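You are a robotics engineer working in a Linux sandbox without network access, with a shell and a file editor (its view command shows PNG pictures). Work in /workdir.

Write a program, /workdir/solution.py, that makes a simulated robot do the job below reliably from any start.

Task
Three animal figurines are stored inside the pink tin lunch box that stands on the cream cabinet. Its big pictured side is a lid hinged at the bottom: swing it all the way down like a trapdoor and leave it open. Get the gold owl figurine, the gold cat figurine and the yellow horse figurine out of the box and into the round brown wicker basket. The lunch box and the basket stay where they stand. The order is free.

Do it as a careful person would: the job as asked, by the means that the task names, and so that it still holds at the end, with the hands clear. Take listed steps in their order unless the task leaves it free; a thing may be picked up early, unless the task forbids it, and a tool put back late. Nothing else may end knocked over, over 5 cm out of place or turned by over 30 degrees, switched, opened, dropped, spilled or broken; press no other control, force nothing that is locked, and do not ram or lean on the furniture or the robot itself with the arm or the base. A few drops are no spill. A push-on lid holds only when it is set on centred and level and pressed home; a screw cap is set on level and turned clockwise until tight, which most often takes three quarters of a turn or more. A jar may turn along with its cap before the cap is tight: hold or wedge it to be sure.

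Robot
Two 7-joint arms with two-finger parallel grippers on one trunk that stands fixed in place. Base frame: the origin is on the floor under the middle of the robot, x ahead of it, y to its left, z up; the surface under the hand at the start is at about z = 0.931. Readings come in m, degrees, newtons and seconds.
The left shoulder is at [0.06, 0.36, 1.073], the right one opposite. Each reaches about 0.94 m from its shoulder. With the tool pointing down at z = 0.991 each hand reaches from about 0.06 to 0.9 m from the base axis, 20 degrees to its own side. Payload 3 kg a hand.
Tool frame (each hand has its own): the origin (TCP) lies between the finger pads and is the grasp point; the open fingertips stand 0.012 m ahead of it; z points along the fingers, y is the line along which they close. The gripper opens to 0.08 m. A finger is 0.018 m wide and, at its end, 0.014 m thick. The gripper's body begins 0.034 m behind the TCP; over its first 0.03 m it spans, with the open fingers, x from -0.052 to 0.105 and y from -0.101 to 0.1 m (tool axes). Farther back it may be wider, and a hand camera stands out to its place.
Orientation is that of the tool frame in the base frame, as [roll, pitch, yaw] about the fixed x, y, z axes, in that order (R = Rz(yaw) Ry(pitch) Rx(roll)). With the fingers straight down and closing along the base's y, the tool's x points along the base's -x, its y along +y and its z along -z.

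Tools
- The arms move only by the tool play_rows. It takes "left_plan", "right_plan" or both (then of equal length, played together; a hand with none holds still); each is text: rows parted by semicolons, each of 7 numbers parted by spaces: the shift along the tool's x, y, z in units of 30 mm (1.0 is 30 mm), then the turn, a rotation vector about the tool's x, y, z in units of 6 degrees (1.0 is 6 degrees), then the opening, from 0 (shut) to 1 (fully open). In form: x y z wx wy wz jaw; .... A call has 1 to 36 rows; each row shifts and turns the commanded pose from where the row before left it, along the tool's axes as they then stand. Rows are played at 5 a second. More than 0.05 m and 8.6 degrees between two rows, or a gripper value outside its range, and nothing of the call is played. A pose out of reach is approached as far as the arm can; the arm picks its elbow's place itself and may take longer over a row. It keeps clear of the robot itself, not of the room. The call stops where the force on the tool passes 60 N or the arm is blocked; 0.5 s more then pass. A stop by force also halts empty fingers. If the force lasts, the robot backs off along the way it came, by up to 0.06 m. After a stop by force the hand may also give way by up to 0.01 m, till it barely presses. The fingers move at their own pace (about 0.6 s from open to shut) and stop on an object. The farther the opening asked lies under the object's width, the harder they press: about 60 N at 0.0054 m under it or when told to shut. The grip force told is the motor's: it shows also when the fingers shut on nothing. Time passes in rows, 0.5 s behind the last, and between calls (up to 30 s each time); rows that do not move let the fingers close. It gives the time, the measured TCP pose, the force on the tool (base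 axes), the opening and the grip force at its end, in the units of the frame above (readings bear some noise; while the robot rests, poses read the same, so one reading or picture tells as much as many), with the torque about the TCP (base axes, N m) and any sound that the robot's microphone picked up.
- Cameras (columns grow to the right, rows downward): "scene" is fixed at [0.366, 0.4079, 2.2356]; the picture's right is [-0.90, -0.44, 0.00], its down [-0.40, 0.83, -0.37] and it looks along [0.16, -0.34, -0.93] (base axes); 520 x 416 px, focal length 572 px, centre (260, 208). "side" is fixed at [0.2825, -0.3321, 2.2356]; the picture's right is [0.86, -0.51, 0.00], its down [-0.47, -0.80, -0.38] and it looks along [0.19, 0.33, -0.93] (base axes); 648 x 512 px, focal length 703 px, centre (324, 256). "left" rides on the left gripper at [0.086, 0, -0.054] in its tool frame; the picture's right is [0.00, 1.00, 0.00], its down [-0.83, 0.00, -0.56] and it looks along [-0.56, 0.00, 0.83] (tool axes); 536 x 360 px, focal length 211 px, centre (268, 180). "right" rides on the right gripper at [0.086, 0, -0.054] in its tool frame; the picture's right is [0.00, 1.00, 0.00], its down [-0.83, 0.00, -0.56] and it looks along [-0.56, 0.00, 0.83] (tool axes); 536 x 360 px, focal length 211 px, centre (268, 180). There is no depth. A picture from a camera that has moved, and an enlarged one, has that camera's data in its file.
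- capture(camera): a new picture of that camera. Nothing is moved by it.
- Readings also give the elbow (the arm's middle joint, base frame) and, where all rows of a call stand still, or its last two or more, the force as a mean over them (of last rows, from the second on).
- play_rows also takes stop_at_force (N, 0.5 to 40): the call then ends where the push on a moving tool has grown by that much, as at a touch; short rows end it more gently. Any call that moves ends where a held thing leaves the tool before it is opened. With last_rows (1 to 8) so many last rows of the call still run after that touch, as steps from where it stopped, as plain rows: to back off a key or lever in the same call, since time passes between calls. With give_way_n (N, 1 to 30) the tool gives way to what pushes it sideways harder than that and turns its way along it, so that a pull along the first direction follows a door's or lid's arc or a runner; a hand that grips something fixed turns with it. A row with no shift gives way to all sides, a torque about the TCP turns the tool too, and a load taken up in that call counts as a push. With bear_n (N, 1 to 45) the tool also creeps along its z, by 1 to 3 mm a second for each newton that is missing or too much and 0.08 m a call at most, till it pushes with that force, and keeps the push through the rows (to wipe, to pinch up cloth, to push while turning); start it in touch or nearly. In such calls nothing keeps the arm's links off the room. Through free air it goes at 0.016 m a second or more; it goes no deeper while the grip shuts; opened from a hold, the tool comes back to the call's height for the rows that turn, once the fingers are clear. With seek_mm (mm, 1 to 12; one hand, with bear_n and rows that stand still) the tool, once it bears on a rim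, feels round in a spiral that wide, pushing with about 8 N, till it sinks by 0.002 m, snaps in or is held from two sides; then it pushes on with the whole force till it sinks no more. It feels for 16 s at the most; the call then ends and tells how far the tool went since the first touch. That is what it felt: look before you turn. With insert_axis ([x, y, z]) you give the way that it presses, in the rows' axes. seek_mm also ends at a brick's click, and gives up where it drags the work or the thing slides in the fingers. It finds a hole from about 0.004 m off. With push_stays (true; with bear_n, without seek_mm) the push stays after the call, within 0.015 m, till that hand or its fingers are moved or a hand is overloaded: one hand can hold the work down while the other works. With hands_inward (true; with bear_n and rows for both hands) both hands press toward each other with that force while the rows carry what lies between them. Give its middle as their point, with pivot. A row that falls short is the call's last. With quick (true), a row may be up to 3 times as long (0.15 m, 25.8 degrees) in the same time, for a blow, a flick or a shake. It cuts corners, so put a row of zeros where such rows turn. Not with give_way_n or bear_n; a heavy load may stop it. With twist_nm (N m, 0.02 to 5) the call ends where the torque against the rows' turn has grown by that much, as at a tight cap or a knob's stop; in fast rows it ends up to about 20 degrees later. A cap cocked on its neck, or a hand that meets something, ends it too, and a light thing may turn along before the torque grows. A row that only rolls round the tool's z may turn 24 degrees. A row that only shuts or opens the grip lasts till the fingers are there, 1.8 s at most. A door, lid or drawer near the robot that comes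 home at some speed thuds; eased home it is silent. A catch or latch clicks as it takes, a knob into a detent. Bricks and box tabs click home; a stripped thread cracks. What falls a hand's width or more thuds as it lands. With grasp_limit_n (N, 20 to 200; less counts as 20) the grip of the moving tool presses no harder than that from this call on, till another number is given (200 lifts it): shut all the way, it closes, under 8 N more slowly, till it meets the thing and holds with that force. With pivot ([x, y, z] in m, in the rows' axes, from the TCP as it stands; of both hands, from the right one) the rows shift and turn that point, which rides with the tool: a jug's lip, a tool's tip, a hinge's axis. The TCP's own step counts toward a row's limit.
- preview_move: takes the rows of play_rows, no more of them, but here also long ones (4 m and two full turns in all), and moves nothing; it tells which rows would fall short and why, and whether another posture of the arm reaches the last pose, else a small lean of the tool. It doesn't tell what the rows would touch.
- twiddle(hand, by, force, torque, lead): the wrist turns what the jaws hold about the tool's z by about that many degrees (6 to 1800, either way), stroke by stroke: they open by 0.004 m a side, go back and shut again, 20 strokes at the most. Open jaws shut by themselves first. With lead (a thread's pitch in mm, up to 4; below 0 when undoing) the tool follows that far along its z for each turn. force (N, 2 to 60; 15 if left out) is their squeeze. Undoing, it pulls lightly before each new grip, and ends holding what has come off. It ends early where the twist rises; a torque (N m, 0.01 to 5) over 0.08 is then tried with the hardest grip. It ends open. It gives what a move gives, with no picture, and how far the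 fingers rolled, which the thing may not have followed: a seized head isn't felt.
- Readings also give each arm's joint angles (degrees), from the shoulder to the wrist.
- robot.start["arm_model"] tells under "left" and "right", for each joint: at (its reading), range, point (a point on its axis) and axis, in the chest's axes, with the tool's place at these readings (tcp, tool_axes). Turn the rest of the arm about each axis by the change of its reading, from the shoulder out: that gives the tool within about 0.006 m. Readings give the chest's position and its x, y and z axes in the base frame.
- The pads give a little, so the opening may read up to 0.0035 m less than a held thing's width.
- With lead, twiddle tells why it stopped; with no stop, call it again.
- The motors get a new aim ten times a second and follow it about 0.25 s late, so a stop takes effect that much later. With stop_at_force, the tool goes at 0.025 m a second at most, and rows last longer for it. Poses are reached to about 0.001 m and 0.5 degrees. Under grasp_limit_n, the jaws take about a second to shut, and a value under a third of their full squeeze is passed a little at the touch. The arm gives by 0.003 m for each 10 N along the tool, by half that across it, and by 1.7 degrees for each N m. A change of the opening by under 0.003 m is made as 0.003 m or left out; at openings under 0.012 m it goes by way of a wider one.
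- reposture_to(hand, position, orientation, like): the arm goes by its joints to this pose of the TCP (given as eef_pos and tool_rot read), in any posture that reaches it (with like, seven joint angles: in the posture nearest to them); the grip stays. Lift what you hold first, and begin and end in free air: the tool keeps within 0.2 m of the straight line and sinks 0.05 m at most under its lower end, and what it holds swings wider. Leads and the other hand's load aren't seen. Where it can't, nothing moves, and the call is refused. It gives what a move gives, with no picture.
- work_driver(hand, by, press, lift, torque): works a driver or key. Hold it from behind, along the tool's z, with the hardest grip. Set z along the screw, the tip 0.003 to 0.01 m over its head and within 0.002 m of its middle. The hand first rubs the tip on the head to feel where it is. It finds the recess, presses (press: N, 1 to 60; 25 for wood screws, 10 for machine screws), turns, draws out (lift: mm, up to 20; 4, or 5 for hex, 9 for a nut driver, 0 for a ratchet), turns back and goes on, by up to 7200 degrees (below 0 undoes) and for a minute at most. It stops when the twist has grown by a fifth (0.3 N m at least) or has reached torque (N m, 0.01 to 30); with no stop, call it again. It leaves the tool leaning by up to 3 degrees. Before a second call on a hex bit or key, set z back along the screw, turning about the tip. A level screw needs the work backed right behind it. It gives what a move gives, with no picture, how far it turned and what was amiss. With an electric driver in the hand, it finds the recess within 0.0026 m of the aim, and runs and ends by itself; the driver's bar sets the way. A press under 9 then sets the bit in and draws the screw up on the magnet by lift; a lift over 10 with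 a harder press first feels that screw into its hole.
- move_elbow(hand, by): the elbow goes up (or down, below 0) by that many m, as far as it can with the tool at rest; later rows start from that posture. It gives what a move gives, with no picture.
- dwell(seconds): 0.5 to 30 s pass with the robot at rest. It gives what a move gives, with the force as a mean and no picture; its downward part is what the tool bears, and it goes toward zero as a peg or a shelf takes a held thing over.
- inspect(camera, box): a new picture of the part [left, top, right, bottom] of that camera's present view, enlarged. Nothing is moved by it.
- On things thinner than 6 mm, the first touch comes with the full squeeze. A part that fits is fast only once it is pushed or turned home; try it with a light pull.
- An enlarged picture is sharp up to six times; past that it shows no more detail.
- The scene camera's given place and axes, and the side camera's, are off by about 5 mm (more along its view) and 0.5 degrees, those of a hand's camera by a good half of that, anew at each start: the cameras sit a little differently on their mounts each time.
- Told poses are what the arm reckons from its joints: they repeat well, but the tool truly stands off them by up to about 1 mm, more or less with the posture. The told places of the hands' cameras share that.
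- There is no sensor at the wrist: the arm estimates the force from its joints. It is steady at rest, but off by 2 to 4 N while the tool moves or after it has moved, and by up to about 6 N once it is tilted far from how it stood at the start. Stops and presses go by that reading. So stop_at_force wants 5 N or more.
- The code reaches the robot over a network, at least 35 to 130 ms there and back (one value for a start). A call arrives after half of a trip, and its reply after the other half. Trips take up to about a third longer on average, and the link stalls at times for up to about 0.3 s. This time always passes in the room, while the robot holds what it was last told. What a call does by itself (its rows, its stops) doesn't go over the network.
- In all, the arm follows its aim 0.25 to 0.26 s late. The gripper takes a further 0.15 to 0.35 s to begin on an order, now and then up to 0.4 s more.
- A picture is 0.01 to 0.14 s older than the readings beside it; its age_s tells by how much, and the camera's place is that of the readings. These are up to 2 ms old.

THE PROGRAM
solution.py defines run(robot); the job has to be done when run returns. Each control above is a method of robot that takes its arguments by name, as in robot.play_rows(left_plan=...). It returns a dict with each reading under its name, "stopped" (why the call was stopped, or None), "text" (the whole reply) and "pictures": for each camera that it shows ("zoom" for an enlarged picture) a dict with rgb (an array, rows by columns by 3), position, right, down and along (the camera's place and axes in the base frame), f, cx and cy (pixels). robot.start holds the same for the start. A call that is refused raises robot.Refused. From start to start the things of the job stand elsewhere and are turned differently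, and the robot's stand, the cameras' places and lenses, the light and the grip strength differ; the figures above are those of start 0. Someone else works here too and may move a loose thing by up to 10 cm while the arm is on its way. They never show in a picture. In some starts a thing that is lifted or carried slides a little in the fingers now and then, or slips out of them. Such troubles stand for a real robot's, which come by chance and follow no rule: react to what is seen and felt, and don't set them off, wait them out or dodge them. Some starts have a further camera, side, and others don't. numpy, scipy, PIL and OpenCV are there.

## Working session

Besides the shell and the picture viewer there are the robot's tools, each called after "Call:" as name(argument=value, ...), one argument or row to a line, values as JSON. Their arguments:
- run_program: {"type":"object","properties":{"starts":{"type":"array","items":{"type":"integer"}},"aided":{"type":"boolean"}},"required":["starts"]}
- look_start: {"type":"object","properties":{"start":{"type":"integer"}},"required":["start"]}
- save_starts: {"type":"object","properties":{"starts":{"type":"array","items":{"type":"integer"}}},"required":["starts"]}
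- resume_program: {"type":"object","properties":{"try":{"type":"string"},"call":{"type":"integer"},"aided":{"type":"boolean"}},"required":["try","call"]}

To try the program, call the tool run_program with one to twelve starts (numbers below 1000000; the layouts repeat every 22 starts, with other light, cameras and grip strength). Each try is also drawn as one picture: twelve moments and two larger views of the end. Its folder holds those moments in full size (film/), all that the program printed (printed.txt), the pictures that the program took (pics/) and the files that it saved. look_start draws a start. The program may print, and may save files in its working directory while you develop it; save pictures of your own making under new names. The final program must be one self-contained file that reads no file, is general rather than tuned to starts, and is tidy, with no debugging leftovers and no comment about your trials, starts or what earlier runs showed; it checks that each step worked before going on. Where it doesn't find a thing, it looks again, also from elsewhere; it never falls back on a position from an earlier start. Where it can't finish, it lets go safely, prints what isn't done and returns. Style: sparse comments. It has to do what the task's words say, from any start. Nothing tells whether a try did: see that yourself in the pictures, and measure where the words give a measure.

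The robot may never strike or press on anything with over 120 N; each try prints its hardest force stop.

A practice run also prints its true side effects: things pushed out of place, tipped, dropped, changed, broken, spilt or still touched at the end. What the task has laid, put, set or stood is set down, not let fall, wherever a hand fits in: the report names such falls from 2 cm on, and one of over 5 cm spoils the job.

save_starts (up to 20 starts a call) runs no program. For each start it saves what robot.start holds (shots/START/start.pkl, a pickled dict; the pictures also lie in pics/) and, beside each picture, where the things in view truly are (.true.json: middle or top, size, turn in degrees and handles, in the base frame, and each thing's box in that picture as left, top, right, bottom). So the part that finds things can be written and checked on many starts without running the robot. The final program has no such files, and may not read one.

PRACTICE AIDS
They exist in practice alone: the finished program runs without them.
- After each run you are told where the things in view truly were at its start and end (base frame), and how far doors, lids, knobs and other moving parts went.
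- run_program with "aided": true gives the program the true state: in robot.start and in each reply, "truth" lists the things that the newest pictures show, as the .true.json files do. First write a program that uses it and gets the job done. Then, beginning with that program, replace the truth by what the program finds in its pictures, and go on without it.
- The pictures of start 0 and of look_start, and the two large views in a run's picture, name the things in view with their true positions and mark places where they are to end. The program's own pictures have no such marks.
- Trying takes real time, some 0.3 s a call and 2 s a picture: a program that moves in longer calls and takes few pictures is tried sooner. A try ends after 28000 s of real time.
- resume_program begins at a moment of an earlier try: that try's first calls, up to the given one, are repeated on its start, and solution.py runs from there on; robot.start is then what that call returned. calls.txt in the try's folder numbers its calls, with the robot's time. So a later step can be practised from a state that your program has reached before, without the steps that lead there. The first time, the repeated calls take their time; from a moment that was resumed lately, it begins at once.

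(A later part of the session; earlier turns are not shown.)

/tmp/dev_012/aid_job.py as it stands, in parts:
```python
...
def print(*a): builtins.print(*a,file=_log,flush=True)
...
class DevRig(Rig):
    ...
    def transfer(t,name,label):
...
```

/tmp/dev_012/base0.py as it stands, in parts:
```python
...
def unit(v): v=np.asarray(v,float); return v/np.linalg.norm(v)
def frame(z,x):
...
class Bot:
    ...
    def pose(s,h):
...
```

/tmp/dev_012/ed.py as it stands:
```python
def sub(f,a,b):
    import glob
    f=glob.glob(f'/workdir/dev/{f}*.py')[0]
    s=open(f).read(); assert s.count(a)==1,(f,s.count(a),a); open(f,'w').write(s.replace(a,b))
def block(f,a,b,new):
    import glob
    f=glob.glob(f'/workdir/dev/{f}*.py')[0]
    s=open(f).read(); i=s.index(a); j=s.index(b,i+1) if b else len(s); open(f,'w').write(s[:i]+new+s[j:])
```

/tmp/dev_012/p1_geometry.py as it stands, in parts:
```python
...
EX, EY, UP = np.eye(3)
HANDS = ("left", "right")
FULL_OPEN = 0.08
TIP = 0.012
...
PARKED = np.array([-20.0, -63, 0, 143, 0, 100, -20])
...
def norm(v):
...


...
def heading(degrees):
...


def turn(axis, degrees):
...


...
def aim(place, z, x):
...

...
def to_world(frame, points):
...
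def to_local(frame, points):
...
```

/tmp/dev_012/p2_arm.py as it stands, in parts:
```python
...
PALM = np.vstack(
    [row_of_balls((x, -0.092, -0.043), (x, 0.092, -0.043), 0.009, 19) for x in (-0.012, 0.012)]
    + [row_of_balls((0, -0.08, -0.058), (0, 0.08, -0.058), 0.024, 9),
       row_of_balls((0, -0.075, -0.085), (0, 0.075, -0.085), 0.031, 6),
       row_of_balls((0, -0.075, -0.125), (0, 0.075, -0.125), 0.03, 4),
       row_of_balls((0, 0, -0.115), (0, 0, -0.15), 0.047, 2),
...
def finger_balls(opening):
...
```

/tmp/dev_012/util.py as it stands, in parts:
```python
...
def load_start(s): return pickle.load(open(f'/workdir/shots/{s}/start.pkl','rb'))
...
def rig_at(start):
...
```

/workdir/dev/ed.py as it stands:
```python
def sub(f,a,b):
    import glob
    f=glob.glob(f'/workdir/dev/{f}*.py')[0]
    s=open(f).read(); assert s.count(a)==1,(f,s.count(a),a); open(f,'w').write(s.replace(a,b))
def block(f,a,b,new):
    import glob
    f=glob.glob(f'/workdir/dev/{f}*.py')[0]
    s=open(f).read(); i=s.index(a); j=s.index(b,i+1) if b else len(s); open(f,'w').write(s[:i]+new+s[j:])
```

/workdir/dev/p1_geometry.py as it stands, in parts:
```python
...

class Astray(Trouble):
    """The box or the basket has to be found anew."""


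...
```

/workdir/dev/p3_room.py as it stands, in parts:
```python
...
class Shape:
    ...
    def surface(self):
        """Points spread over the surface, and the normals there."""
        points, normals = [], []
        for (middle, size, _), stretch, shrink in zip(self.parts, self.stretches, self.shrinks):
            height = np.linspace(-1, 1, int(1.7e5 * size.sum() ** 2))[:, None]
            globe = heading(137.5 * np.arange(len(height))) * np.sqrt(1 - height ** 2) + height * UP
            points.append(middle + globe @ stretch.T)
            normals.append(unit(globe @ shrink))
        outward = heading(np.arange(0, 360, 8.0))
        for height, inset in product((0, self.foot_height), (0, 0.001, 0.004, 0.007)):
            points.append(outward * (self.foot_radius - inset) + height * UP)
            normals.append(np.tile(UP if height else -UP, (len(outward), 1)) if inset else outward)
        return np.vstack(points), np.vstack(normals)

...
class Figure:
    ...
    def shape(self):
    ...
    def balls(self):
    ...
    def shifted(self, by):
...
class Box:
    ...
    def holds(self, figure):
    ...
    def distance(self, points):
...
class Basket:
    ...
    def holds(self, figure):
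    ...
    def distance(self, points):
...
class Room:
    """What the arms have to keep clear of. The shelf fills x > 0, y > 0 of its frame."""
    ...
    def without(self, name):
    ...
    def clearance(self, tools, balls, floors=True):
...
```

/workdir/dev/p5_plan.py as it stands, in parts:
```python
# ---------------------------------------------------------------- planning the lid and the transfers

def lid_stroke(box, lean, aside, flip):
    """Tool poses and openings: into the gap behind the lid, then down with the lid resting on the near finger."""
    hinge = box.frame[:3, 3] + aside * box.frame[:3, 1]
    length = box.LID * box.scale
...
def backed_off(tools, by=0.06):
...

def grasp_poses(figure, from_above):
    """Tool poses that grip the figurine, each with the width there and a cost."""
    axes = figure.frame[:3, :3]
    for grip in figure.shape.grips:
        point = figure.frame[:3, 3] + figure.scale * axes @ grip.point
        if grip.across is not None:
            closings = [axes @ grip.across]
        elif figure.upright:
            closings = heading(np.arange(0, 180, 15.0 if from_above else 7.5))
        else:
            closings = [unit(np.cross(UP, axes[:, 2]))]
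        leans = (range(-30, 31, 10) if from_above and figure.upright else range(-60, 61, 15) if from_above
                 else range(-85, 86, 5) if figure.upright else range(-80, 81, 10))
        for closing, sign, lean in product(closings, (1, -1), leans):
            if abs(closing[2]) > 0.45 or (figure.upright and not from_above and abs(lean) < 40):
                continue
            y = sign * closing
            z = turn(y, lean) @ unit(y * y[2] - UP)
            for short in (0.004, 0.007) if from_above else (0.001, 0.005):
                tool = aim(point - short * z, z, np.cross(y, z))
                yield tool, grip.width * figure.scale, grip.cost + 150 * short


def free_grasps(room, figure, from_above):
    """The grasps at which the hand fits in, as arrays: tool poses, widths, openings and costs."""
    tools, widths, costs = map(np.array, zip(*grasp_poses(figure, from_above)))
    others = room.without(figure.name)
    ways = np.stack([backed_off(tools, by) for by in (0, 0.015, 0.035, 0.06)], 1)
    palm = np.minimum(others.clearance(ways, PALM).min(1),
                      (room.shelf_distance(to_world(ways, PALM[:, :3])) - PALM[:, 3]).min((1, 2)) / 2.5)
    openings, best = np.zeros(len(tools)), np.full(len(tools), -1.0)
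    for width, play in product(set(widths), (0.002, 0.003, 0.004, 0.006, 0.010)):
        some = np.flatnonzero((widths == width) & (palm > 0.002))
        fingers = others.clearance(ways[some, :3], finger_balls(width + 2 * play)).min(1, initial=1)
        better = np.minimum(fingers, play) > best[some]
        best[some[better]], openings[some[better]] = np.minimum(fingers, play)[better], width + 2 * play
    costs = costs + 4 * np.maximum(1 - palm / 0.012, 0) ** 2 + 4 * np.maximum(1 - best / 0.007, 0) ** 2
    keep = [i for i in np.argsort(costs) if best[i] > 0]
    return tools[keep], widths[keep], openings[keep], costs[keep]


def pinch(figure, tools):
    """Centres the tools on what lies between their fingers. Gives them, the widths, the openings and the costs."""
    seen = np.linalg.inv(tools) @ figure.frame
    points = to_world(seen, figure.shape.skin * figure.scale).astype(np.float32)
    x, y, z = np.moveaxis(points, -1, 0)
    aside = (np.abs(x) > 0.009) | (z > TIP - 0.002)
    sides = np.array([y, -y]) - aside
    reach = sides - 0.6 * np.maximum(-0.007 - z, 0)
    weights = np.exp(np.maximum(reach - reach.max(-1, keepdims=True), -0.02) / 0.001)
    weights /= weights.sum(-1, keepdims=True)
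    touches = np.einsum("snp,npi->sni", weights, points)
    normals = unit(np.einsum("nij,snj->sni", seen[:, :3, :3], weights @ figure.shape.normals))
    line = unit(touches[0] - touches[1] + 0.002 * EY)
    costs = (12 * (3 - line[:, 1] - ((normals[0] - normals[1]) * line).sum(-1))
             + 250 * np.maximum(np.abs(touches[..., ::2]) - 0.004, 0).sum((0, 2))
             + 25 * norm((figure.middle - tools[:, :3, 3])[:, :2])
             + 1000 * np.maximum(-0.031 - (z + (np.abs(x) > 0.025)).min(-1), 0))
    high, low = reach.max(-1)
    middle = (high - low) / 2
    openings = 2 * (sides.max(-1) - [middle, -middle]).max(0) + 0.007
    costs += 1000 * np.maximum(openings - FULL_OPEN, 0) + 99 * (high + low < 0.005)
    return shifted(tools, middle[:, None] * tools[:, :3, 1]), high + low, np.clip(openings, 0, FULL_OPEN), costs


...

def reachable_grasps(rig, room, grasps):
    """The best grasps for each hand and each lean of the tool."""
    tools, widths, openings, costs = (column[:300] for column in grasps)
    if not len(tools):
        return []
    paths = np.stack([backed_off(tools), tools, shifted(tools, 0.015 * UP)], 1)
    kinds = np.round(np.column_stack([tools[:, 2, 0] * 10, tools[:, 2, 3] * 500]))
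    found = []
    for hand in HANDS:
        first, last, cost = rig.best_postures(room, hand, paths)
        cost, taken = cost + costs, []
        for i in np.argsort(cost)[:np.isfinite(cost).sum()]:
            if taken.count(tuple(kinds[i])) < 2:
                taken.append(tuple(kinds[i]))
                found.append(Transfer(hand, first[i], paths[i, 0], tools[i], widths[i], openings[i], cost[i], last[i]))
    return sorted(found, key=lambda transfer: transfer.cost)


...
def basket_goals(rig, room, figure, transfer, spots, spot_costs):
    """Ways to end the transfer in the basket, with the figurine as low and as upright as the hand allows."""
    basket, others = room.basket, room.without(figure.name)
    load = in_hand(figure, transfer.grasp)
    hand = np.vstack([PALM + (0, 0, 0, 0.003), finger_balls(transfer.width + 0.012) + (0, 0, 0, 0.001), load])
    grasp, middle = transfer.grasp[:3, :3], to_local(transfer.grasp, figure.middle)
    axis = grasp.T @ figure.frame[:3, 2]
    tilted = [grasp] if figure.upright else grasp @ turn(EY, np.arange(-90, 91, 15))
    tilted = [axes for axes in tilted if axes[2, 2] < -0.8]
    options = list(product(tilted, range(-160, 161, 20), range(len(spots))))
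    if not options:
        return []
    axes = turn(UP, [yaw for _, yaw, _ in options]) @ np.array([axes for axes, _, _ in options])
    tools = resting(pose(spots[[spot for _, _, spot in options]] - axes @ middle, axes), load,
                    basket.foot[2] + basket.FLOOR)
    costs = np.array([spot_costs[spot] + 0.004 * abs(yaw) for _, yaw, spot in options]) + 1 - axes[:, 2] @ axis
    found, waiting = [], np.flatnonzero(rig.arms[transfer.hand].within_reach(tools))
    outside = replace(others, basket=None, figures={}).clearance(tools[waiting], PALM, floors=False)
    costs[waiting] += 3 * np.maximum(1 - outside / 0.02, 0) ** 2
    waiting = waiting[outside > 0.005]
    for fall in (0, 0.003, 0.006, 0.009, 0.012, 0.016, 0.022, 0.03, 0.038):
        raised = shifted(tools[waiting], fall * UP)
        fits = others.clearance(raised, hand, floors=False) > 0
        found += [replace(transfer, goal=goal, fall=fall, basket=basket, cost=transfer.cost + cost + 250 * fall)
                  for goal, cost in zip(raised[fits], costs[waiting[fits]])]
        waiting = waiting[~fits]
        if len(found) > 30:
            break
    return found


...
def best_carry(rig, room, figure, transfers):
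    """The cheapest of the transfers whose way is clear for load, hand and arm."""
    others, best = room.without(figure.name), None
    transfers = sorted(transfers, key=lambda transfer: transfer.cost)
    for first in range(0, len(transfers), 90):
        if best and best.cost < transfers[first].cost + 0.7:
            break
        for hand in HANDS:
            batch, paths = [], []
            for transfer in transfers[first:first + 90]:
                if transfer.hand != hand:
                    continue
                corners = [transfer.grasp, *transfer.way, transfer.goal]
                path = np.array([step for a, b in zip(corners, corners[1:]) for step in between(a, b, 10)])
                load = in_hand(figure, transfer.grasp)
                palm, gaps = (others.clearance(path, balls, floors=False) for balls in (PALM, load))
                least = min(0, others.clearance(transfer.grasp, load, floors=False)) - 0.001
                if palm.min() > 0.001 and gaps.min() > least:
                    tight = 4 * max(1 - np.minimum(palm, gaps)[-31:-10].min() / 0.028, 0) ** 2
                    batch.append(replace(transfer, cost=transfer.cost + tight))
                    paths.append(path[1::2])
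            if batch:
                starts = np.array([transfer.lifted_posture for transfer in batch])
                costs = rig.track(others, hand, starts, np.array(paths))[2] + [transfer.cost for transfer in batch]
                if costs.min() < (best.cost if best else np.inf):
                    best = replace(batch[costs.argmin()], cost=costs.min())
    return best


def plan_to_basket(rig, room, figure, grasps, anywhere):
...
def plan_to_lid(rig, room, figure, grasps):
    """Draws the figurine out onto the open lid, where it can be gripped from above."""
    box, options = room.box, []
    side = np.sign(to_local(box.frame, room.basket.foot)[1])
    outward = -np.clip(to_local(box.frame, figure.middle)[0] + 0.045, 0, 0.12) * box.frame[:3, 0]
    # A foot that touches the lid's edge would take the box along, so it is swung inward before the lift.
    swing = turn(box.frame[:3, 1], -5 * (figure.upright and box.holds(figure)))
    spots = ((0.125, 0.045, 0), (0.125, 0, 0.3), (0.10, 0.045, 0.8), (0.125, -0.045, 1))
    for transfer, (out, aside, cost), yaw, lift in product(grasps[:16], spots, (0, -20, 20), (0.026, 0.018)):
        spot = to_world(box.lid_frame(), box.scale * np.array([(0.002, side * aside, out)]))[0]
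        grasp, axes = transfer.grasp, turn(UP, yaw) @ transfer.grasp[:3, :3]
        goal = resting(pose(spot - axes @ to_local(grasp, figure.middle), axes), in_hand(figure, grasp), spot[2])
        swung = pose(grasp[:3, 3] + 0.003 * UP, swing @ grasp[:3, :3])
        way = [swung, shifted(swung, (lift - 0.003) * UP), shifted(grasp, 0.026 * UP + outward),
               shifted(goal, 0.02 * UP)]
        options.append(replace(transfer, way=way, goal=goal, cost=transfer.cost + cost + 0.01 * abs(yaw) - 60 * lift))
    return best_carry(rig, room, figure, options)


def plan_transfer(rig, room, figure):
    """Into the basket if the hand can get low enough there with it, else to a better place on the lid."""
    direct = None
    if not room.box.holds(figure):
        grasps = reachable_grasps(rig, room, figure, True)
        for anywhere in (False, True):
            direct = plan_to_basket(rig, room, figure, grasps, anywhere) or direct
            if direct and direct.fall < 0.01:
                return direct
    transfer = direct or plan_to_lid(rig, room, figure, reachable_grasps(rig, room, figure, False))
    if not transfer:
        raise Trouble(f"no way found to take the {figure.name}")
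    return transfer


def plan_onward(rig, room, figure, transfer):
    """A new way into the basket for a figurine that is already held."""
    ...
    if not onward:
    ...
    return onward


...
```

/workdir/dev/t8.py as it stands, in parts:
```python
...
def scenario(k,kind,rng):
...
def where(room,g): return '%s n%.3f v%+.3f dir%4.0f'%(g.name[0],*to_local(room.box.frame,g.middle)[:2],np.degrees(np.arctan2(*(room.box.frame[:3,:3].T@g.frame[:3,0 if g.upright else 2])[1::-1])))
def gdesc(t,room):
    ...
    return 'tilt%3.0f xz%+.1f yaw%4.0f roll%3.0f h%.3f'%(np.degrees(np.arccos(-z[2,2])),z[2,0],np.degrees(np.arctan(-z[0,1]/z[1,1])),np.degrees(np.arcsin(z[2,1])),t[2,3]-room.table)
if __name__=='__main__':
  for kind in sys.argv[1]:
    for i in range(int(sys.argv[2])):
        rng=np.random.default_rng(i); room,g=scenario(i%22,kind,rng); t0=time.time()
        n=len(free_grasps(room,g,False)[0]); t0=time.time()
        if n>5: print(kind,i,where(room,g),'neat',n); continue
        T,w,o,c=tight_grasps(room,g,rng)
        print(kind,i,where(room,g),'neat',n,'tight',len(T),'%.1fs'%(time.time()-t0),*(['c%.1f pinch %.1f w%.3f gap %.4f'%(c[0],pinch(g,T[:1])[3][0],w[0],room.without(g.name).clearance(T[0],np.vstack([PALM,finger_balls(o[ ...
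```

```bash
cd /workdir && export OMP_NUM_THREADS=1 && python - <<'E'
import sys; sys.path.insert(0,'dev')
from ed import *
sub('p3','''        """Points spread over the surface, and the normals there."""''','''        """Points spread over the surface, and the normals there; ears and eyes give no hold and have none."""''')
sub('p3',"normals.append(unit(globe @ shrink))","normals.append(unit(globe @ shrink) * (size.max() > 0.008))")
block('p5','def grasp_poses','def free_grasps','''def grasp_poses(figure, from_above):
    """Tool poses that grip the upright figurine, each with the width there and a cost."""
    axes = figure.frame[:3, :3]
    for grip in figure.shape.grips:
        point = figure.frame[:3, 3] + figure.scale * axes @ grip.point
        if from_above:
            step, leans, shorts = 15.0, range(-30, 31, 10), (0.004, 0.007)
        else:
            step, leans, shorts = 7.5, (*range(-85, -39, 5), *range(40, 86, 5)), (0.001, 0.005)
        closings = heading(np.arange(0, 180, step)) if grip.across is None else [axes @ grip.across]
        for closing, sign, lean, short in product(closings, (1, -1), leans, shorts):
            y = sign * closing
            z = turn(y, lean) @ unit(y * y[2] - UP)
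            yield aim(point - short * z, z, np.cross(y, z)), grip.width * figure.scale, grip.cost + 150 * short


''')
sub('p5','''def free_grasps(room, figure, from_above):
    """The grasps at which the hand fits in, as arrays: tool poses, widths, openings and costs."""''','''def plain_grasps(room, figure, from_above):
    """Grasps of an upright figurine at which the hand fits in, as arrays: tool poses, widths, openings and costs."""''')
block('p5','def pinch','def reachable_grasps','''def pinch(figure, tools, depth):
    """Centres the tools on what lies between their fingers. A grip costs more the less it holds, and if the
    figurine can't hang down from it by the given depth."""
    seen = np.linalg.inv(tools) @ figure.frame
    points = to_world(seen, figure.shape.skin * figure.scale).astype(np.float32)
    x, y, z = np.moveaxis(points, -1, 0)
    sides = np.array([y, -y]) - ((np.abs(x) > 0.009) | (z > TIP - 0.002))
    reach = sides - 0.6 * np.maximum(-0.007 - z, 0)
    weights = np.exp(np.maximum(reach - reach.max(-1, keepdims=True), -0.02) / 0.001)
    weights /= weights.sum(-1, keepdims=True)
    touches = np.einsum("snp,npi->sni", weights, points)
    normals = np.einsum("nij,snj->sni", seen[:, :3, :3], weights @ figure.shape.normals)
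    normals /= np.maximum(norm(normals), 0.8)[..., None]
    line = unit(touches[0] - touches[1] + 0.002 * EY)
    high, low = reach.max(-1)
    middle = (high - low) / 2
    openings = 2 * (sides.max(-1) - [middle, -middle]).max(0) + 0.009
    costs = (12 * (3 - line[:, 1] - ((normals[0] - normals[1]) * line).sum(-1))
             + 300 * np.maximum(np.abs(touches[..., ::2]) - 0.004, 0).sum((0, 2))
             + 25 * norm((figure.middle - tools[:, :3, 3])[:, :2])
             + 150 * np.maximum(depth - (0.85 * z + 0.5 * np.abs(x)).max(-1), 0)
             + 1000 * np.maximum(-0.031 - (z + (np.abs(x) > 0.025)).min(-1), 0)
             + 1000 * np.maximum(openings - FULL_OPEN, 0) + 99 * (high + low < 0.005))
    return shifted(tools, middle[:, None] * tools[:, :3, 1]), high + low, np.clip(openings, 0, FULL_OPEN), costs


def bred_grasps(room, figure, depth, random):
    """Grasps of any kind, bred from random ones, for a figurine that lies or stands in a corner."""
    def rated(tools):
        tools, widths, openings, costs = pinch(figure, tools, depth)
        ways = np.stack([shifted(tools, 0.01 * UP), *(backed_off(tools, by) for by in (0, 0.02, 0.05))], 1)
        opened = hand[:, :3] + openings[:, None, None, None] / 2 * np.outer(sides, EY)
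        gaps = others.distance(to_world(ways, opened)) - hand[:, 3]
        least = gaps.min((1, 2))
        costs += 4 * np.maximum(1 - least / 0.008, 0) + 60 * np.maximum(0.001 - gaps, 0).sum((1, 2))
        return [tools, widths, openings, costs, least]

    others, count = room.without(figure.name), 3000
    hand = np.vstack([PALM, finger_balls(0)])
    sides = np.sign(hand[:, 1]) * (np.arange(len(hand)) >= len(PALM))
    yaws = random.uniform(-1, 1, count) * (70 if room.box.holds(figure) else 180)
    axes = (room.box.frame[:3, :3] @ turn(UP, yaws) @ turn(EY, random.uniform(90, 180, count))
            @ turn(UP, random.normal(0, 12, count) + random.choice((0, 180), count)))
    best = rated(pose(random.choice(figure.balls()[:, :3], count), axes))
    for count, step in zip(np.geomspace(500, 150, 24).astype(int), np.geomspace(1, 0.2, 24)):
        order = np.argsort(best[3])[:count]
        best = [column[order] for column in best]
        for _ in range(2):
            tried = rated(best[0] @ pose(random.normal(0, 0.003 * step, (count, 3)),
                                         turn(random.normal(0, 7 * step, (count, 3)), 1)))
            better = tried[3] < best[3]
            for column, new in zip(best, tried):
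                column[better] = new[better]
    keep = [i for i in np.argsort(best[3]) if best[4][i] > -0.004 and best[3][i] < 16]
    return [column[keep] for column in best[:4]]


''')
sub('p5','''    tilted = [grasp] if figure.upright else grasp @ turn(EY, np.arange(-90, 91, 15))
    tilted = [axes for axes in tilted if axes[2, 2] < -0.8]
    options = list(product(tilted, range(-160, 161, 20), range(len(spots))))
    if not options:
        return []
''','''    plumb = aim(np.zeros(3), -UP, np.cross(UP, grasp[:, 1]))[:3, :3]
    tilted = [grasp] if figure.upright else plumb @ turn(EY, np.array([-32, -16, 0, 16, 32]))
    options = list(product(tilted, range(-160, 161, 20), range(len(spots))))
''')
block('p5','    outward = -np.clip(to_local','    spots = ((0.125','''    inward = to_local(box.frame, figure.balls()[:, :3])[:, 0].max()
    outward = -np.clip(inward + 0.027, 0, 0.13) * box.frame[:3, 0]
    # A foot that touches the lid's edge would take the box along, so it is swung inward before the lift.
    swing = turn(box.frame[:3, 1], -5 * (figure.upright and box.holds(figure) and inward < 0.055))
''')
sub('p5',"(0, -20, 20), (0.026, 0.018)):","(0, -20, 20), LIFTS):")
sub('p5','''# ---------------------------------------------------------------- planning the lid and the transfers
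''','''# ---------------------------------------------------------------- planning the lid and the transfers

LIFTS = (0.026, 0.018, 0.01)

''')
sub('p5',"shifted(grasp, 0.026 * UP + outward),","shifted(grasp, max(lift, 0.016) * UP + outward),")
sub('p5','''                palm, gaps = (others.clearance(path, balls, floors=False) for balls in (PALM, load))
                least = min(0, others.clearance(transfer.grasp, load, floors=False)) - 0.001
                if palm.min() > 0.001 and gaps.min() > least:
''','''                palm, gaps = (others.clearance(path, balls, floors=False) for balls in (PALM, load))
                if palm.min() > min(palm[0] - 0.002, 0.001) and gaps.min() > min(gaps[0], 0) - 0.001:
''')
block('p5','def plan_transfer','def plan_onward','''def plan_transfer(rig, room, figure, bold):
    """Into the basket if the hand can get low enough there with it, else to a better place on the lid."""
    direct, staged, inside = None, None, room.box.holds(figure)
    if not inside:
        grasps = reachable_grasps(rig, room, plain_grasps(room, figure, True) if figure.upright
                                  else bred_grasps(room, figure, room.basket.height - 0.03, rig.random))
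        for anywhere in (False, True):
            direct = plan_to_basket(rig, room, figure, grasps, anywhere) or direct
            if direct and direct.fall < (0.017 if anywhere else 0.01):
                return direct
        if direct and (bold or norm(figure.middle - room.box.point(-0.12, 0, 0.03)) < 0.06):
            return direct
    if figure.upright:
        staged = plan_to_lid(rig, room, figure, reachable_grasps(rig, room, plain_grasps(room, figure, False)))
    if not staged and (bold or not inside):
        staged = plan_to_lid(rig, room, figure, reachable_grasps(rig, room, bred_grasps(room, figure, 0, rig.random)))
    if not (staged or direct):
        raise Stuck(f"no way found to take the {figure.name}")
    return staged or direct


''')
sub('p1','''class Astray(Trouble):''','''class Stuck(Trouble):
    """Something else is better done first."""


class Astray(Trouble):''')
s=open('dev/t8.py').read()
s=s[:s.index("if __name__")]+'''if __name__=='__main__':
  rig=rig_at(load_start(0))
  for h in HANDS: rig.state[h+'_joint angles']=PARKED
  for kind in sys.argv[1]:
    for i in eval(sys.argv[2]):
        rng=np.random.default_rng(i+100); room,g=scenario(i%22,kind,rng); t0=time.time()
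        try:
            t=plan_transfer(rig,room,g,True)
            r='%s %s c%.1f pinch %.1f w%.3f gap %.4f fall %.3f '%(t.hand[0],'BASKET' if t.basket else 'lid',t.cost,pinch(g,t.grasp[None],0)[3][0],t.width,room.without(g.name).clearance(t.grasp,np.vstack([PALM,finger_balls(t.opening)])),t.fall)+gdesc(t.grasp,room)
        except Trouble as e: r='NONE !!!!'
        print(kind,i,where(room,g),'%.0fs'%(time.time()-t0),r,flush=True)
'''
open('dev/t8.py','w').write(s)
E
cd dev; (python t8.py AC 'range(16)' > /tmp/a.txt 2>&1 &); python t8.py DE 'range(14)' > /tmp/b.txt 2>&1; while pgrep -f t8.py >/dev/null; do sleep 2; done; cat /tmp/a.txt /tmp/b.txt
```

```text
Still running in the background as job /tmp/bash_jobs.1000/8314a40d09ae (pid 4248).
```

```bash
kill -- -$(cat /tmp/bash_jobs.1000/8314a40d09ae/pid); cat /tmp/a.txt /tmp/b.txt
```

```text
A 0 o n0.042 v-0.038 dir 180 7s l lid c6.5 pinch 1.3 w0.033 gap 0.0041 fall 0.000 tilt 51 xz-0.8 yaw -15 roll  8 h0.065
A 1 h n0.025 v+0.051 dir-180 1s r lid c0.7 pinch 0.6 w0.011 gap 0.0129 fall 0.000 tilt 45 xz-0.7 yaw   0 roll  0 h0.064
A 2 c n0.041 v+0.058 dir 180 3s l lid c4.7 pinch 0.5 w0.029 gap 0.0064 fall 0.000 tilt 85 xz+1.0 yaw  11 roll -0 h0.069
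A 3 c n0.060 v+0.064 dir 179 8s l lid c10.9 pinch 0.7 w0.027 gap 0.0038 fall 0.000 tilt 88 xz+0.9 yaw  27 roll 19 h0.065
A 4 o n0.048 v-0.051 dir-179 9s r lid c8.5 pinch 2.5 w0.034 gap 0.0074 fall 0.000 tilt 87 xz+1.0 yaw  -9 roll-13 h0.067
A 5 h n0.035 v-0.019 dir-180 1s r lid c0.3 pinch 0.8 w0.011 gap 0.0103 fall 0.000 tilt 75 xz+1.0 yaw   0 roll  0 h0.066
A 6 c n0.028 v+0.003 dir 179 3s l lid c2.1 pinch 0.5 w0.029 gap 0.0119 fall 0.000 tilt 80 xz+1.0 yaw   3 roll -0 h0.069
A 7 h n0.033 v+0.000 dir-180 1s l lid c1.0 pinch 0.8 w0.010 gap 0.0119 fall 0.000 tilt 75 xz+1.0 yaw   0 roll  0 h0.063
A 8 h n0.044 v-0.069 dir 179 1s l lid c3.3 pinch 0.7 w0.011 gap 0.0041 fall 0.000 tilt 80 xz+1.0 yaw  -1 roll  0 h0.065
A 9 c n0.059 v+0.045 dir 180 8s r lid c10.3 pinch 0.7 w0.029 gap -0.0004 fall 0.000 tilt 56 xz-0.8 yaw  20 roll -9 h0.069
A 10 c n0.036 v+0.038 dir 180 3s r lid c6.6 pinch 0.2 w0.028 gap 0.0045 fall 0.000 tilt 50 xz-0.8 yaw  13 roll  0 h0.067
A 11 c n0.046 v+0.048 dir 180 1s l lid c7.9 pinch 0.5 w0.028 gap 0.0032 fall 0.000 tilt 85 xz+1.0 yaw   9 roll -0 h0.067
A 12 h n0.059 v+0.054 dir-180 0s l lid c10.0 pinch 0.7 w0.011 gap 0.0026 fall 0.000 tilt 85 xz+1.0 yaw   0 roll  0 h0.063
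A 13 h n0.043 v-0.007 dir 180 1s l lid c2.2 pinch 0.7 w0.011 gap 0.0126 fall 0.000 tilt 80 xz+1.0 yaw  -0 roll  0 h0.065
A 14 h n0.049 v+0.019 dir-180 1s l lid c3.7 pinch 0.8 w0.011 gap 0.0067 fall 0.000 tilt 80 xz+1.0 yaw   0 roll -0 h0.067
A 15 c n0.042 v+0.008 dir-180 2s l lid c5.7 pinch 0.5 w0.029 gap 0.0069 fall 0.000 tilt 85 xz+1.0 yaw   8 roll -0 h0.069
C 0 o n0.042 v-0.038 dir 122 6s l lid c11.4 pinch 2.7 w0.037 gap -0.0023 fall 0.000 tilt 57 xz+0.8 yaw -32 roll-17 h0.028
C 1 h n0.025 v+0.051 dir -84 4s l lid c6.0 pinch 5.3 w0.011 gap 0.0093 fall 0.000 tilt 26 xz-0.4 yaw   8 roll -4 h0.032
C 2 c n0.041 v+0.058 dir-139 7s l lid c7.1 pinch 1.0 w0.035 gap 0.0024 fall 0.000 tilt 59 xz+0.8 yaw  36 roll 15 h0.032
C 3 c n0.016 v-0.057 dir  89 7s r lid c8.6 pinch 3.7 w0.061 gap 0.0037 fall 0.000 tilt 52 xz+0.8 yaw -37 roll -3 h0.027
C 4 o n0.048 v-0.051 dir 125 7s l lid c11.9 pinch 5.5 w0.028 gap 0.0031 fall 0.000 tilt 57 xz+0.8 yaw -28 roll-15 h0.031
C 5 h n0.028 v-0.053 dir-161 5s l lid c8.8 pinch 4.4 w0.018 gap 0.0009 fall 0.000 tilt 29 xz-0.5 yaw  -7 roll -0 h0.022
C 6 c n0.003 v-0.068 dir -27 8s l lid c2.7 pinch 1.0 w0.040 gap 0.0091 fall 0.000 tilt 33 xz-0.5 yaw -21 roll 10 h0.036
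C 7 h n0.033 v+0.000 dir-146 6s l lid c13.4 pinch 3.3 w0.025 gap 0.0004 fall 0.000 tilt 27 xz-0.5 yaw  -1 roll  4 h0.018
C 8 h n0.044 v-0.069 dir 145 6s l lid c13.2 pinch 3.6 w0.018 gap 0.0008 fall 0.000 tilt 53 xz+0.8 yaw -49 roll-15 h0.027
C 9 c n0.011 v+0.001 dir 107 7s l lid c6.8 pinch 3.9 w0.064 gap 0.0086 fall 0.000 tilt 31 xz-0.5 yaw  -7 roll  0 h0.033
C 10 c n0.036 v+0.038 dir-107 5s l lid c11.2 pinch 2.6 w0.027 gap -0.0027 fall 0.000 tilt 47 xz+0.7 yaw  38 roll 19 h0.022
C 11 c n0.012 v+0.001 dir-148 6s l lid c5.2 pinch 1.9 w0.035 gap 0.0077 fall 0.000 tilt 34 xz-0.5 yaw  18 roll-11 h0.034
C 12 h n0.005 v-0.001 dir  18 5s l lid c4.6 pinch 4.7 w0.040 gap 0.0079 fall 0.000 tilt 28 xz-0.5 yaw   6 roll -1 h0.030
C 13 h n0.011 v-0.064 dir  84 7s l lid c7.8 pinch 1.0 w0.055 gap 0.0021 fall 0.000 tilt 50 xz+0.8 yaw -21 roll  2 h0.023
C 14 h n0.010 v-0.012 dir -40 7s l lid c6.5 pinch 5.5 w0.009 gap 0.0083 fall 0.000 tilt 52 xz+0.7 yaw  42 roll 16 h0.041
C 15 c n0.042 v+0.008 dir -75 7s l lid c7.9 pinch 5.8 w0.008 gap 0.0087 fall 0.000 tilt 33 xz-0.5 yaw   9 roll -1 h0.036
D 0 o n-0.071 v-0.200 dir 122 59s l BASKET c5.9 pinch 3.5 w0.028 gap 0.0093 fall 0.003 tilt 30 xz-0.5 yaw -22 roll -1 h0.023
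D 1 h n-0.142 v+0.058 dir -84 14s r BASKET c7.5 pinch 5.4 w0.012 gap 0.0086 fall 0.000 tilt 63 xz+0.9 yaw  17 roll 12 h0.038
D 2 c n-0.074 v+0.078 dir-139 402s l BASKET c8.0 pinch 1.9 w0.029 gap 0.0066 fall 0.006 tilt 49 xz+0.8 yaw  43 roll -1 h0.030
D 3 c n-0.183 v-0.255 dir  89 30s r BASKET c3.7 pinch 1.1 w0.025 gap 0.0079 fall 0.000 tilt 52 xz+0.8 yaw -73 roll  1 h0.021
D 4 o n-0.137 v+0.042 dir-100 10s r BASKET c2.7 pinch 0.7 w0.034 gap 0.0081 fall 0.000 tilt 51 xz+0.8 yaw  84 roll -1 h0.033
D 5 h n-0.131 v-0.243 dir-161 31s r BASKET c4.5 pinch 1.0 w0.049 gap 0.0092 fall 0.006 tilt 27 xz-0.4 yaw -59 roll -2 h0.024
D 6 c n0.039 v-0.278 dir  63 48s r BASKET c7.3 pinch 1.6 w0.027 gap 0.0087 fall 0.009 tilt 26 xz-0.4 yaw  49 roll -0 h0.023
```

```bash
cd /workdir && export OMP_NUM_THREADS=1 && python - <<'E'
import sys; sys.path.insert(0,'dev')
from ed import *
sub('p5','''    options = list(product(tilted, range(-160, 161, 20), range(len(spots))))
''','''    options = list(product(tilted, range(-160, 161, 20), range(len(spots))))
    options = [options[i] for i in rig.random.permutation(len(options))[:400]]
''')
sub('p5','''        fits = others.clearance(raised, hand, floors=False) > 0
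''','''        fits = Room(room.table, basket=basket).clearance(raised, hand, floors=False) > 0
        fits[fits] = others.clearance(raised[fits], hand, floors=False) > 0
''')
sub('p5','''        grasps = reachable_grasps(rig, room, plain_grasps(room, figure, True) if figure.upright
                                  else bred_grasps(room, figure, room.basket.height - 0.03, rig.random))
''','''        grasps = (reachable_grasps(rig, room, plain_grasps(room, figure, True)) if figure.upright else
                  reachable_grasps(rig, room, bred_grasps(room, figure, room.basket.height - 0.03, rig.random))[:24])
''')
E
cd dev; (timeout 500 python t8.py D 'range(20)' > /tmp/a.txt 2>&1) & cd /workdir/dev; timeout 500 python t8.py E 'range(30)' > /tmp/b.txt 2>&1; wait; cat /tmp/a.txt /tmp/b.txt
```

```text
D 0 o n-0.071 v-0.200 dir 122 6s r BASKET c7.8 pinch 2.1 w0.041 gap 0.0099 fall 0.009 tilt 14 xz-0.2 yaw -76 roll  6 h0.027
D 1 h n-0.142 v+0.058 dir -84 4s r BASKET c6.2 pinch 4.0 w0.018 gap 0.0075 fall 0.000 tilt 33 xz+0.5 yaw  60 roll -8 h0.036
D 2 c n-0.074 v+0.078 dir-139 5s l BASKET c6.6 pinch 3.0 w0.029 gap 0.0079 fall 0.006 tilt 44 xz+0.7 yaw  62 roll -2 h0.032
D 3 c n-0.183 v-0.255 dir  89 4s r BASKET c4.7 pinch 0.6 w0.040 gap 0.0081 fall 0.000 tilt 53 xz+0.8 yaw  88 roll -6 h0.025
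D 4 o n-0.137 v+0.042 dir-100 4s r BASKET c4.2 pinch 0.7 w0.034 gap 0.0084 fall 0.006 tilt 46 xz+0.7 yaw -89 roll  1 h0.035
D 5 h n-0.131 v-0.243 dir-161 5s r BASKET c4.6 pinch 0.9 w0.049 gap 0.0088 fall 0.006 tilt 27 xz-0.5 yaw -60 roll -1 h0.024
D 6 c n0.039 v-0.278 dir  63 7s r BASKET c7.1 pinch 2.0 w0.027 gap 0.0071 fall 0.009 tilt 25 xz-0.4 yaw  34 roll  0 h0.021
D 7 h n-0.107 v-0.089 dir-146 5s r BASKET c10.1 pinch 2.1 w0.050 gap 0.0098 fall 0.016 tilt 20 xz-0.2 yaw -44 roll-14 h0.038
D 8 h n-0.060 v-0.289 dir 145 5s r BASKET c9.1 pinch 4.9 w0.041 gap 0.0104 fall 0.006 tilt 12 xz+0.1 yaw -46 roll  8 h0.031
D 9 c n-0.205 v-0.088 dir 107 5s r BASKET c3.8 pinch 1.5 w0.027 gap 0.0079 fall 0.000 tilt 47 xz+0.7 yaw -43 roll  0 h0.021
D 10 c n-0.096 v+0.021 dir-107 5s r BASKET c6.5 pinch 1.4 w0.026 gap 0.0078 fall 0.006 tilt 48 xz+0.7 yaw  63 roll -3 h0.031
D 11 c n-0.199 v-0.087 dir-148 5s r BASKET c5.4 pinch 1.7 w0.028 gap 0.0080 fall 0.006 tilt 52 xz+0.8 yaw  24 roll -0 h0.021
D 12 h n-0.227 v-0.092 dir  18 5s r BASKET c6.8 pinch 3.2 w0.041 gap 0.0093 fall 0.000 tilt 50 xz+0.8 yaw   3 roll -3 h0.025
D 13 h n-0.205 v-0.275 dir  84 9s l BASKET c12.1 pinch 1.7 w0.018 gap 0.0027 fall 0.016 tilt 18 xz-0.3 yaw -67 roll -0 h0.016
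D 14 h n-0.207 v-0.125 dir -40 23s l lid c4.0 pinch 0.8 w0.050 gap 0.0100 fall 0.000 tilt 15 xz-0.3 yaw  61 roll -1 h0.024
D 15 c n-0.069 v-0.067 dir -75 6s l BASKET c6.7 pinch 2.2 w0.046 gap 0.0081 fall 0.003 tilt 33 xz-0.5 yaw -56 roll  6 h0.037
D 16 h n-0.098 v-0.039 dir  76 5s l BASKET c6.5 pinch 3.1 w0.041 gap 0.0088 fall 0.000 tilt 46 xz+0.7 yaw  61 roll -0 h0.034
D 17 h n-0.203 v-0.036 dir 179 5s r BASKET c12.2 pinch 4.9 w0.039 gap 0.0083 fall 0.012 tilt 14 xz+0.2 yaw -17 roll  7 h0.033
D 18 c n0.031 v-0.206 dir-107 7s r BASKET c12.1 pinch 1.9 w0.028 gap 0.0084 fall 0.022 tilt 20 xz+0.3 yaw  81 roll  0 h0.022
D 19 c n-0.030 v+0.076 dir -37 5s r BASKET c5.3 pinch 1.0 w0.041 gap 0.0098 fall 0.003 tilt 34 xz-0.5 yaw -37 roll  7 h0.042
E 0 o n-0.071 v-0.200 dir -58 3s l BASKET c1.6 pinch 0.1 w0.034 gap 0.0245 fall 0.000 tilt 10 xz-0.2 yaw -73 roll  0 h0.067
E 1 h n-0.142 v+0.058 dir -24 2s l BASKET c1.8 pinch 1.9 w0.011 gap 0.0539 fall 0.000 tilt 20 xz-0.3 yaw -24 roll  0 h0.079
E 2 c n-0.074 v+0.078 dir  41 3s l BASKET c1.9 pinch 0.2 w0.029 gap 0.0321 fall 0.000 tilt 10 xz-0.2 yaw -34 roll -0 h0.079
E 3 c n-0.183 v-0.255 dir 104 2s r BASKET c1.7 pinch 0.2 w0.028 gap 0.0534 fall 0.000 tilt 20 xz-0.3 yaw  44 roll  0 h0.067
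E 4 o n-0.137 v+0.042 dir  65 2s r BASKET c1.5 pinch 0.0 w0.034 gap 0.0531 fall 0.000 tilt 20 xz-0.3 yaw  65 roll  0 h0.079
E 5 h n-0.131 v-0.243 dir-131 2s r BASKET c1.1 pinch 0.7 w0.011 gap 0.0482 fall 0.000 tilt 10 xz+0.2 yaw  49 roll  0 h0.067
E 6 c n0.039 v-0.278 dir -72 3s r BASKET c1.8 pinch 0.2 w0.029 gap 0.0205 fall 0.000 tilt 10 xz+0.2 yaw  63 roll  0 h0.070
E 7 h n-0.107 v-0.089 dir-131 1s r BASKET c1.3 pinch 0.6 w0.010 gap 0.0490 fall 0.000 tilt 10 xz-0.2 yaw  49 roll  0 h0.073
E 8 h n-0.060 v-0.289 dir -65 1s r BASKET c2.2 pinch 0.7 w0.011 gap 0.0083 fall 0.000 tilt 10 xz-0.2 yaw -65 roll -0 h0.066
E 9 c n-0.205 v-0.088 dir 107 2s r BASKET c1.7 pinch 0.2 w0.029 gap 0.0471 fall 0.000 tilt 10 xz-0.2 yaw  62 roll  0 h0.072
E 10 c n-0.096 v+0.021 dir -32 2s r BASKET c2.9 pinch 1.0 w0.028 gap 0.0175 fall 0.000 tilt 20 xz-0.3 yaw  58 roll  0 h0.080
E 11 c n-0.199 v-0.087 dir  47 2s r BASKET c1.8 pinch 0.1 w0.028 gap 0.0427 fall 0.000 tilt 20 xz-0.3 yaw  62 roll  0 h0.068
E 12 h n-0.227 v-0.092 dir -87 2s r BASKET c2.7 pinch 2.1 w0.011 gap 0.0509 fall 0.003 tilt 10 xz-0.2 yaw -87 roll  0 h0.068
E 13 h n-0.112 v+0.169 dir 129 1s l BASKET c7.9 pinch 1.3 w0.011 gap 0.0072 fall 0.003 tilt 30 xz+0.5 yaw -51 roll  0 h0.069
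E 14 h n-0.207 v-0.125 dir-100 1s r BASKET c1.4 pinch 0.6 w0.011 gap 0.0073 fall 0.000 tilt 20 xz+0.3 yaw  80 roll -0 h0.068
E 15 c n-0.069 v-0.067 dir-120 3s r BASKET c2.0 pinch 0.2 w0.029 gap 0.0183 fall 0.000 tilt 10 xz-0.2 yaw  30 roll  0 h0.078
E 16 h n0.013 v+0.148 dir  61 6s l lid c9.4 pinch 7.8 w0.071 gap 0.0080 fall 0.000 tilt 46 xz-0.5 yaw -29 roll 28 h0.059
E 17 h n-0.203 v-0.036 dir -46 2s r BASKET c1.7 pinch 0.9 w0.010 gap 0.0398 fall 0.000 tilt  0 xz+0.0 yaw -46 roll  0 h0.064
E 18 c n0.031 v-0.206 dir -32 3s r BASKET c2.1 pinch 0.2 w0.030 gap 0.0120 fall 0.000 tilt 20 xz-0.3 yaw  28 roll  0 h0.072
E 19 c n-0.030 v+0.076 dir   8 1s r BASKET c3.2 pinch 0.8 w0.029 gap 0.0166 fall 0.003 tilt 30 xz-0.5 yaw   8 roll -0 h0.080
E 20 h n-0.233 v-0.219 dir -60 3s l BASKET c1.2 pinch 0.7 w0.011 gap 0.0528 fall 0.000 tilt 10 xz-0.2 yaw -60 roll -0 h0.066
E 21 h n-0.161 v+0.079 dir-130 3s r BASKET c1.3 pinch 0.7 w0.011 gap 0.0552 fall 0.000 tilt  0 xz+0.0 yaw  50 roll  0 h0.079
E 22 o n-0.197 v-0.154 dir -73 3s r BASKET c1.6 pinch 10.8 w0.034 gap 0.0545 fall 0.000 tilt 10 xz-0.2 yaw  62 roll  0 h0.067
E 23 h n-0.234 v-0.235 dir-114 3s r BASKET c1.2 pinch 0.7 w0.011 gap 0.0223 fall 0.000 tilt  0 xz+0.0 yaw  66 roll  0 h0.066
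E 24 o n-0.014 v+0.154 dir -94 2s l lid c-0.3 pinch 11.3 w0.034 gap 0.0065 fall 0.000 tilt 75 xz+1.0 yaw  26 roll -0 h0.065
E 25 c n-0.102 v-0.147 dir -61 3s r BASKET c1.8 pinch 0.2 w0.028 gap 0.0498 fall 0.000 tilt 20 xz-0.3 yaw  59 roll  0 h0.067
E 26 h n-0.213 v-0.297 dir -55 2s r BASKET c1.2 pinch 0.6 w0.011 gap 0.0462 fall 0.000 tilt 20 xz+0.3 yaw -55 roll  0 h0.068
E 27 c n-0.009 v-0.187 dir-101 3s r BASKET c1.5 pinch 0.2 w0.029 gap 0.0182 fall 0.000 tilt  0 xz+0.0 yaw -86 roll  0 h0.070
E 28 o n-0.108 v-0.125 dir-132 4s r BASKET c1.6 pinch 0.0 w0.034 gap 0.0378 fall 0.000 tilt  0 xz+0.0 yaw  63 roll  0 h0.068
E 29 c n-0.180 v+0.117 dir 139 3s r BASKET c3.1 pinch 0.9 w0.028 gap 0.0432 fall 0.003 tilt 30 xz-0.5 yaw  49 roll  0 h0.069
```

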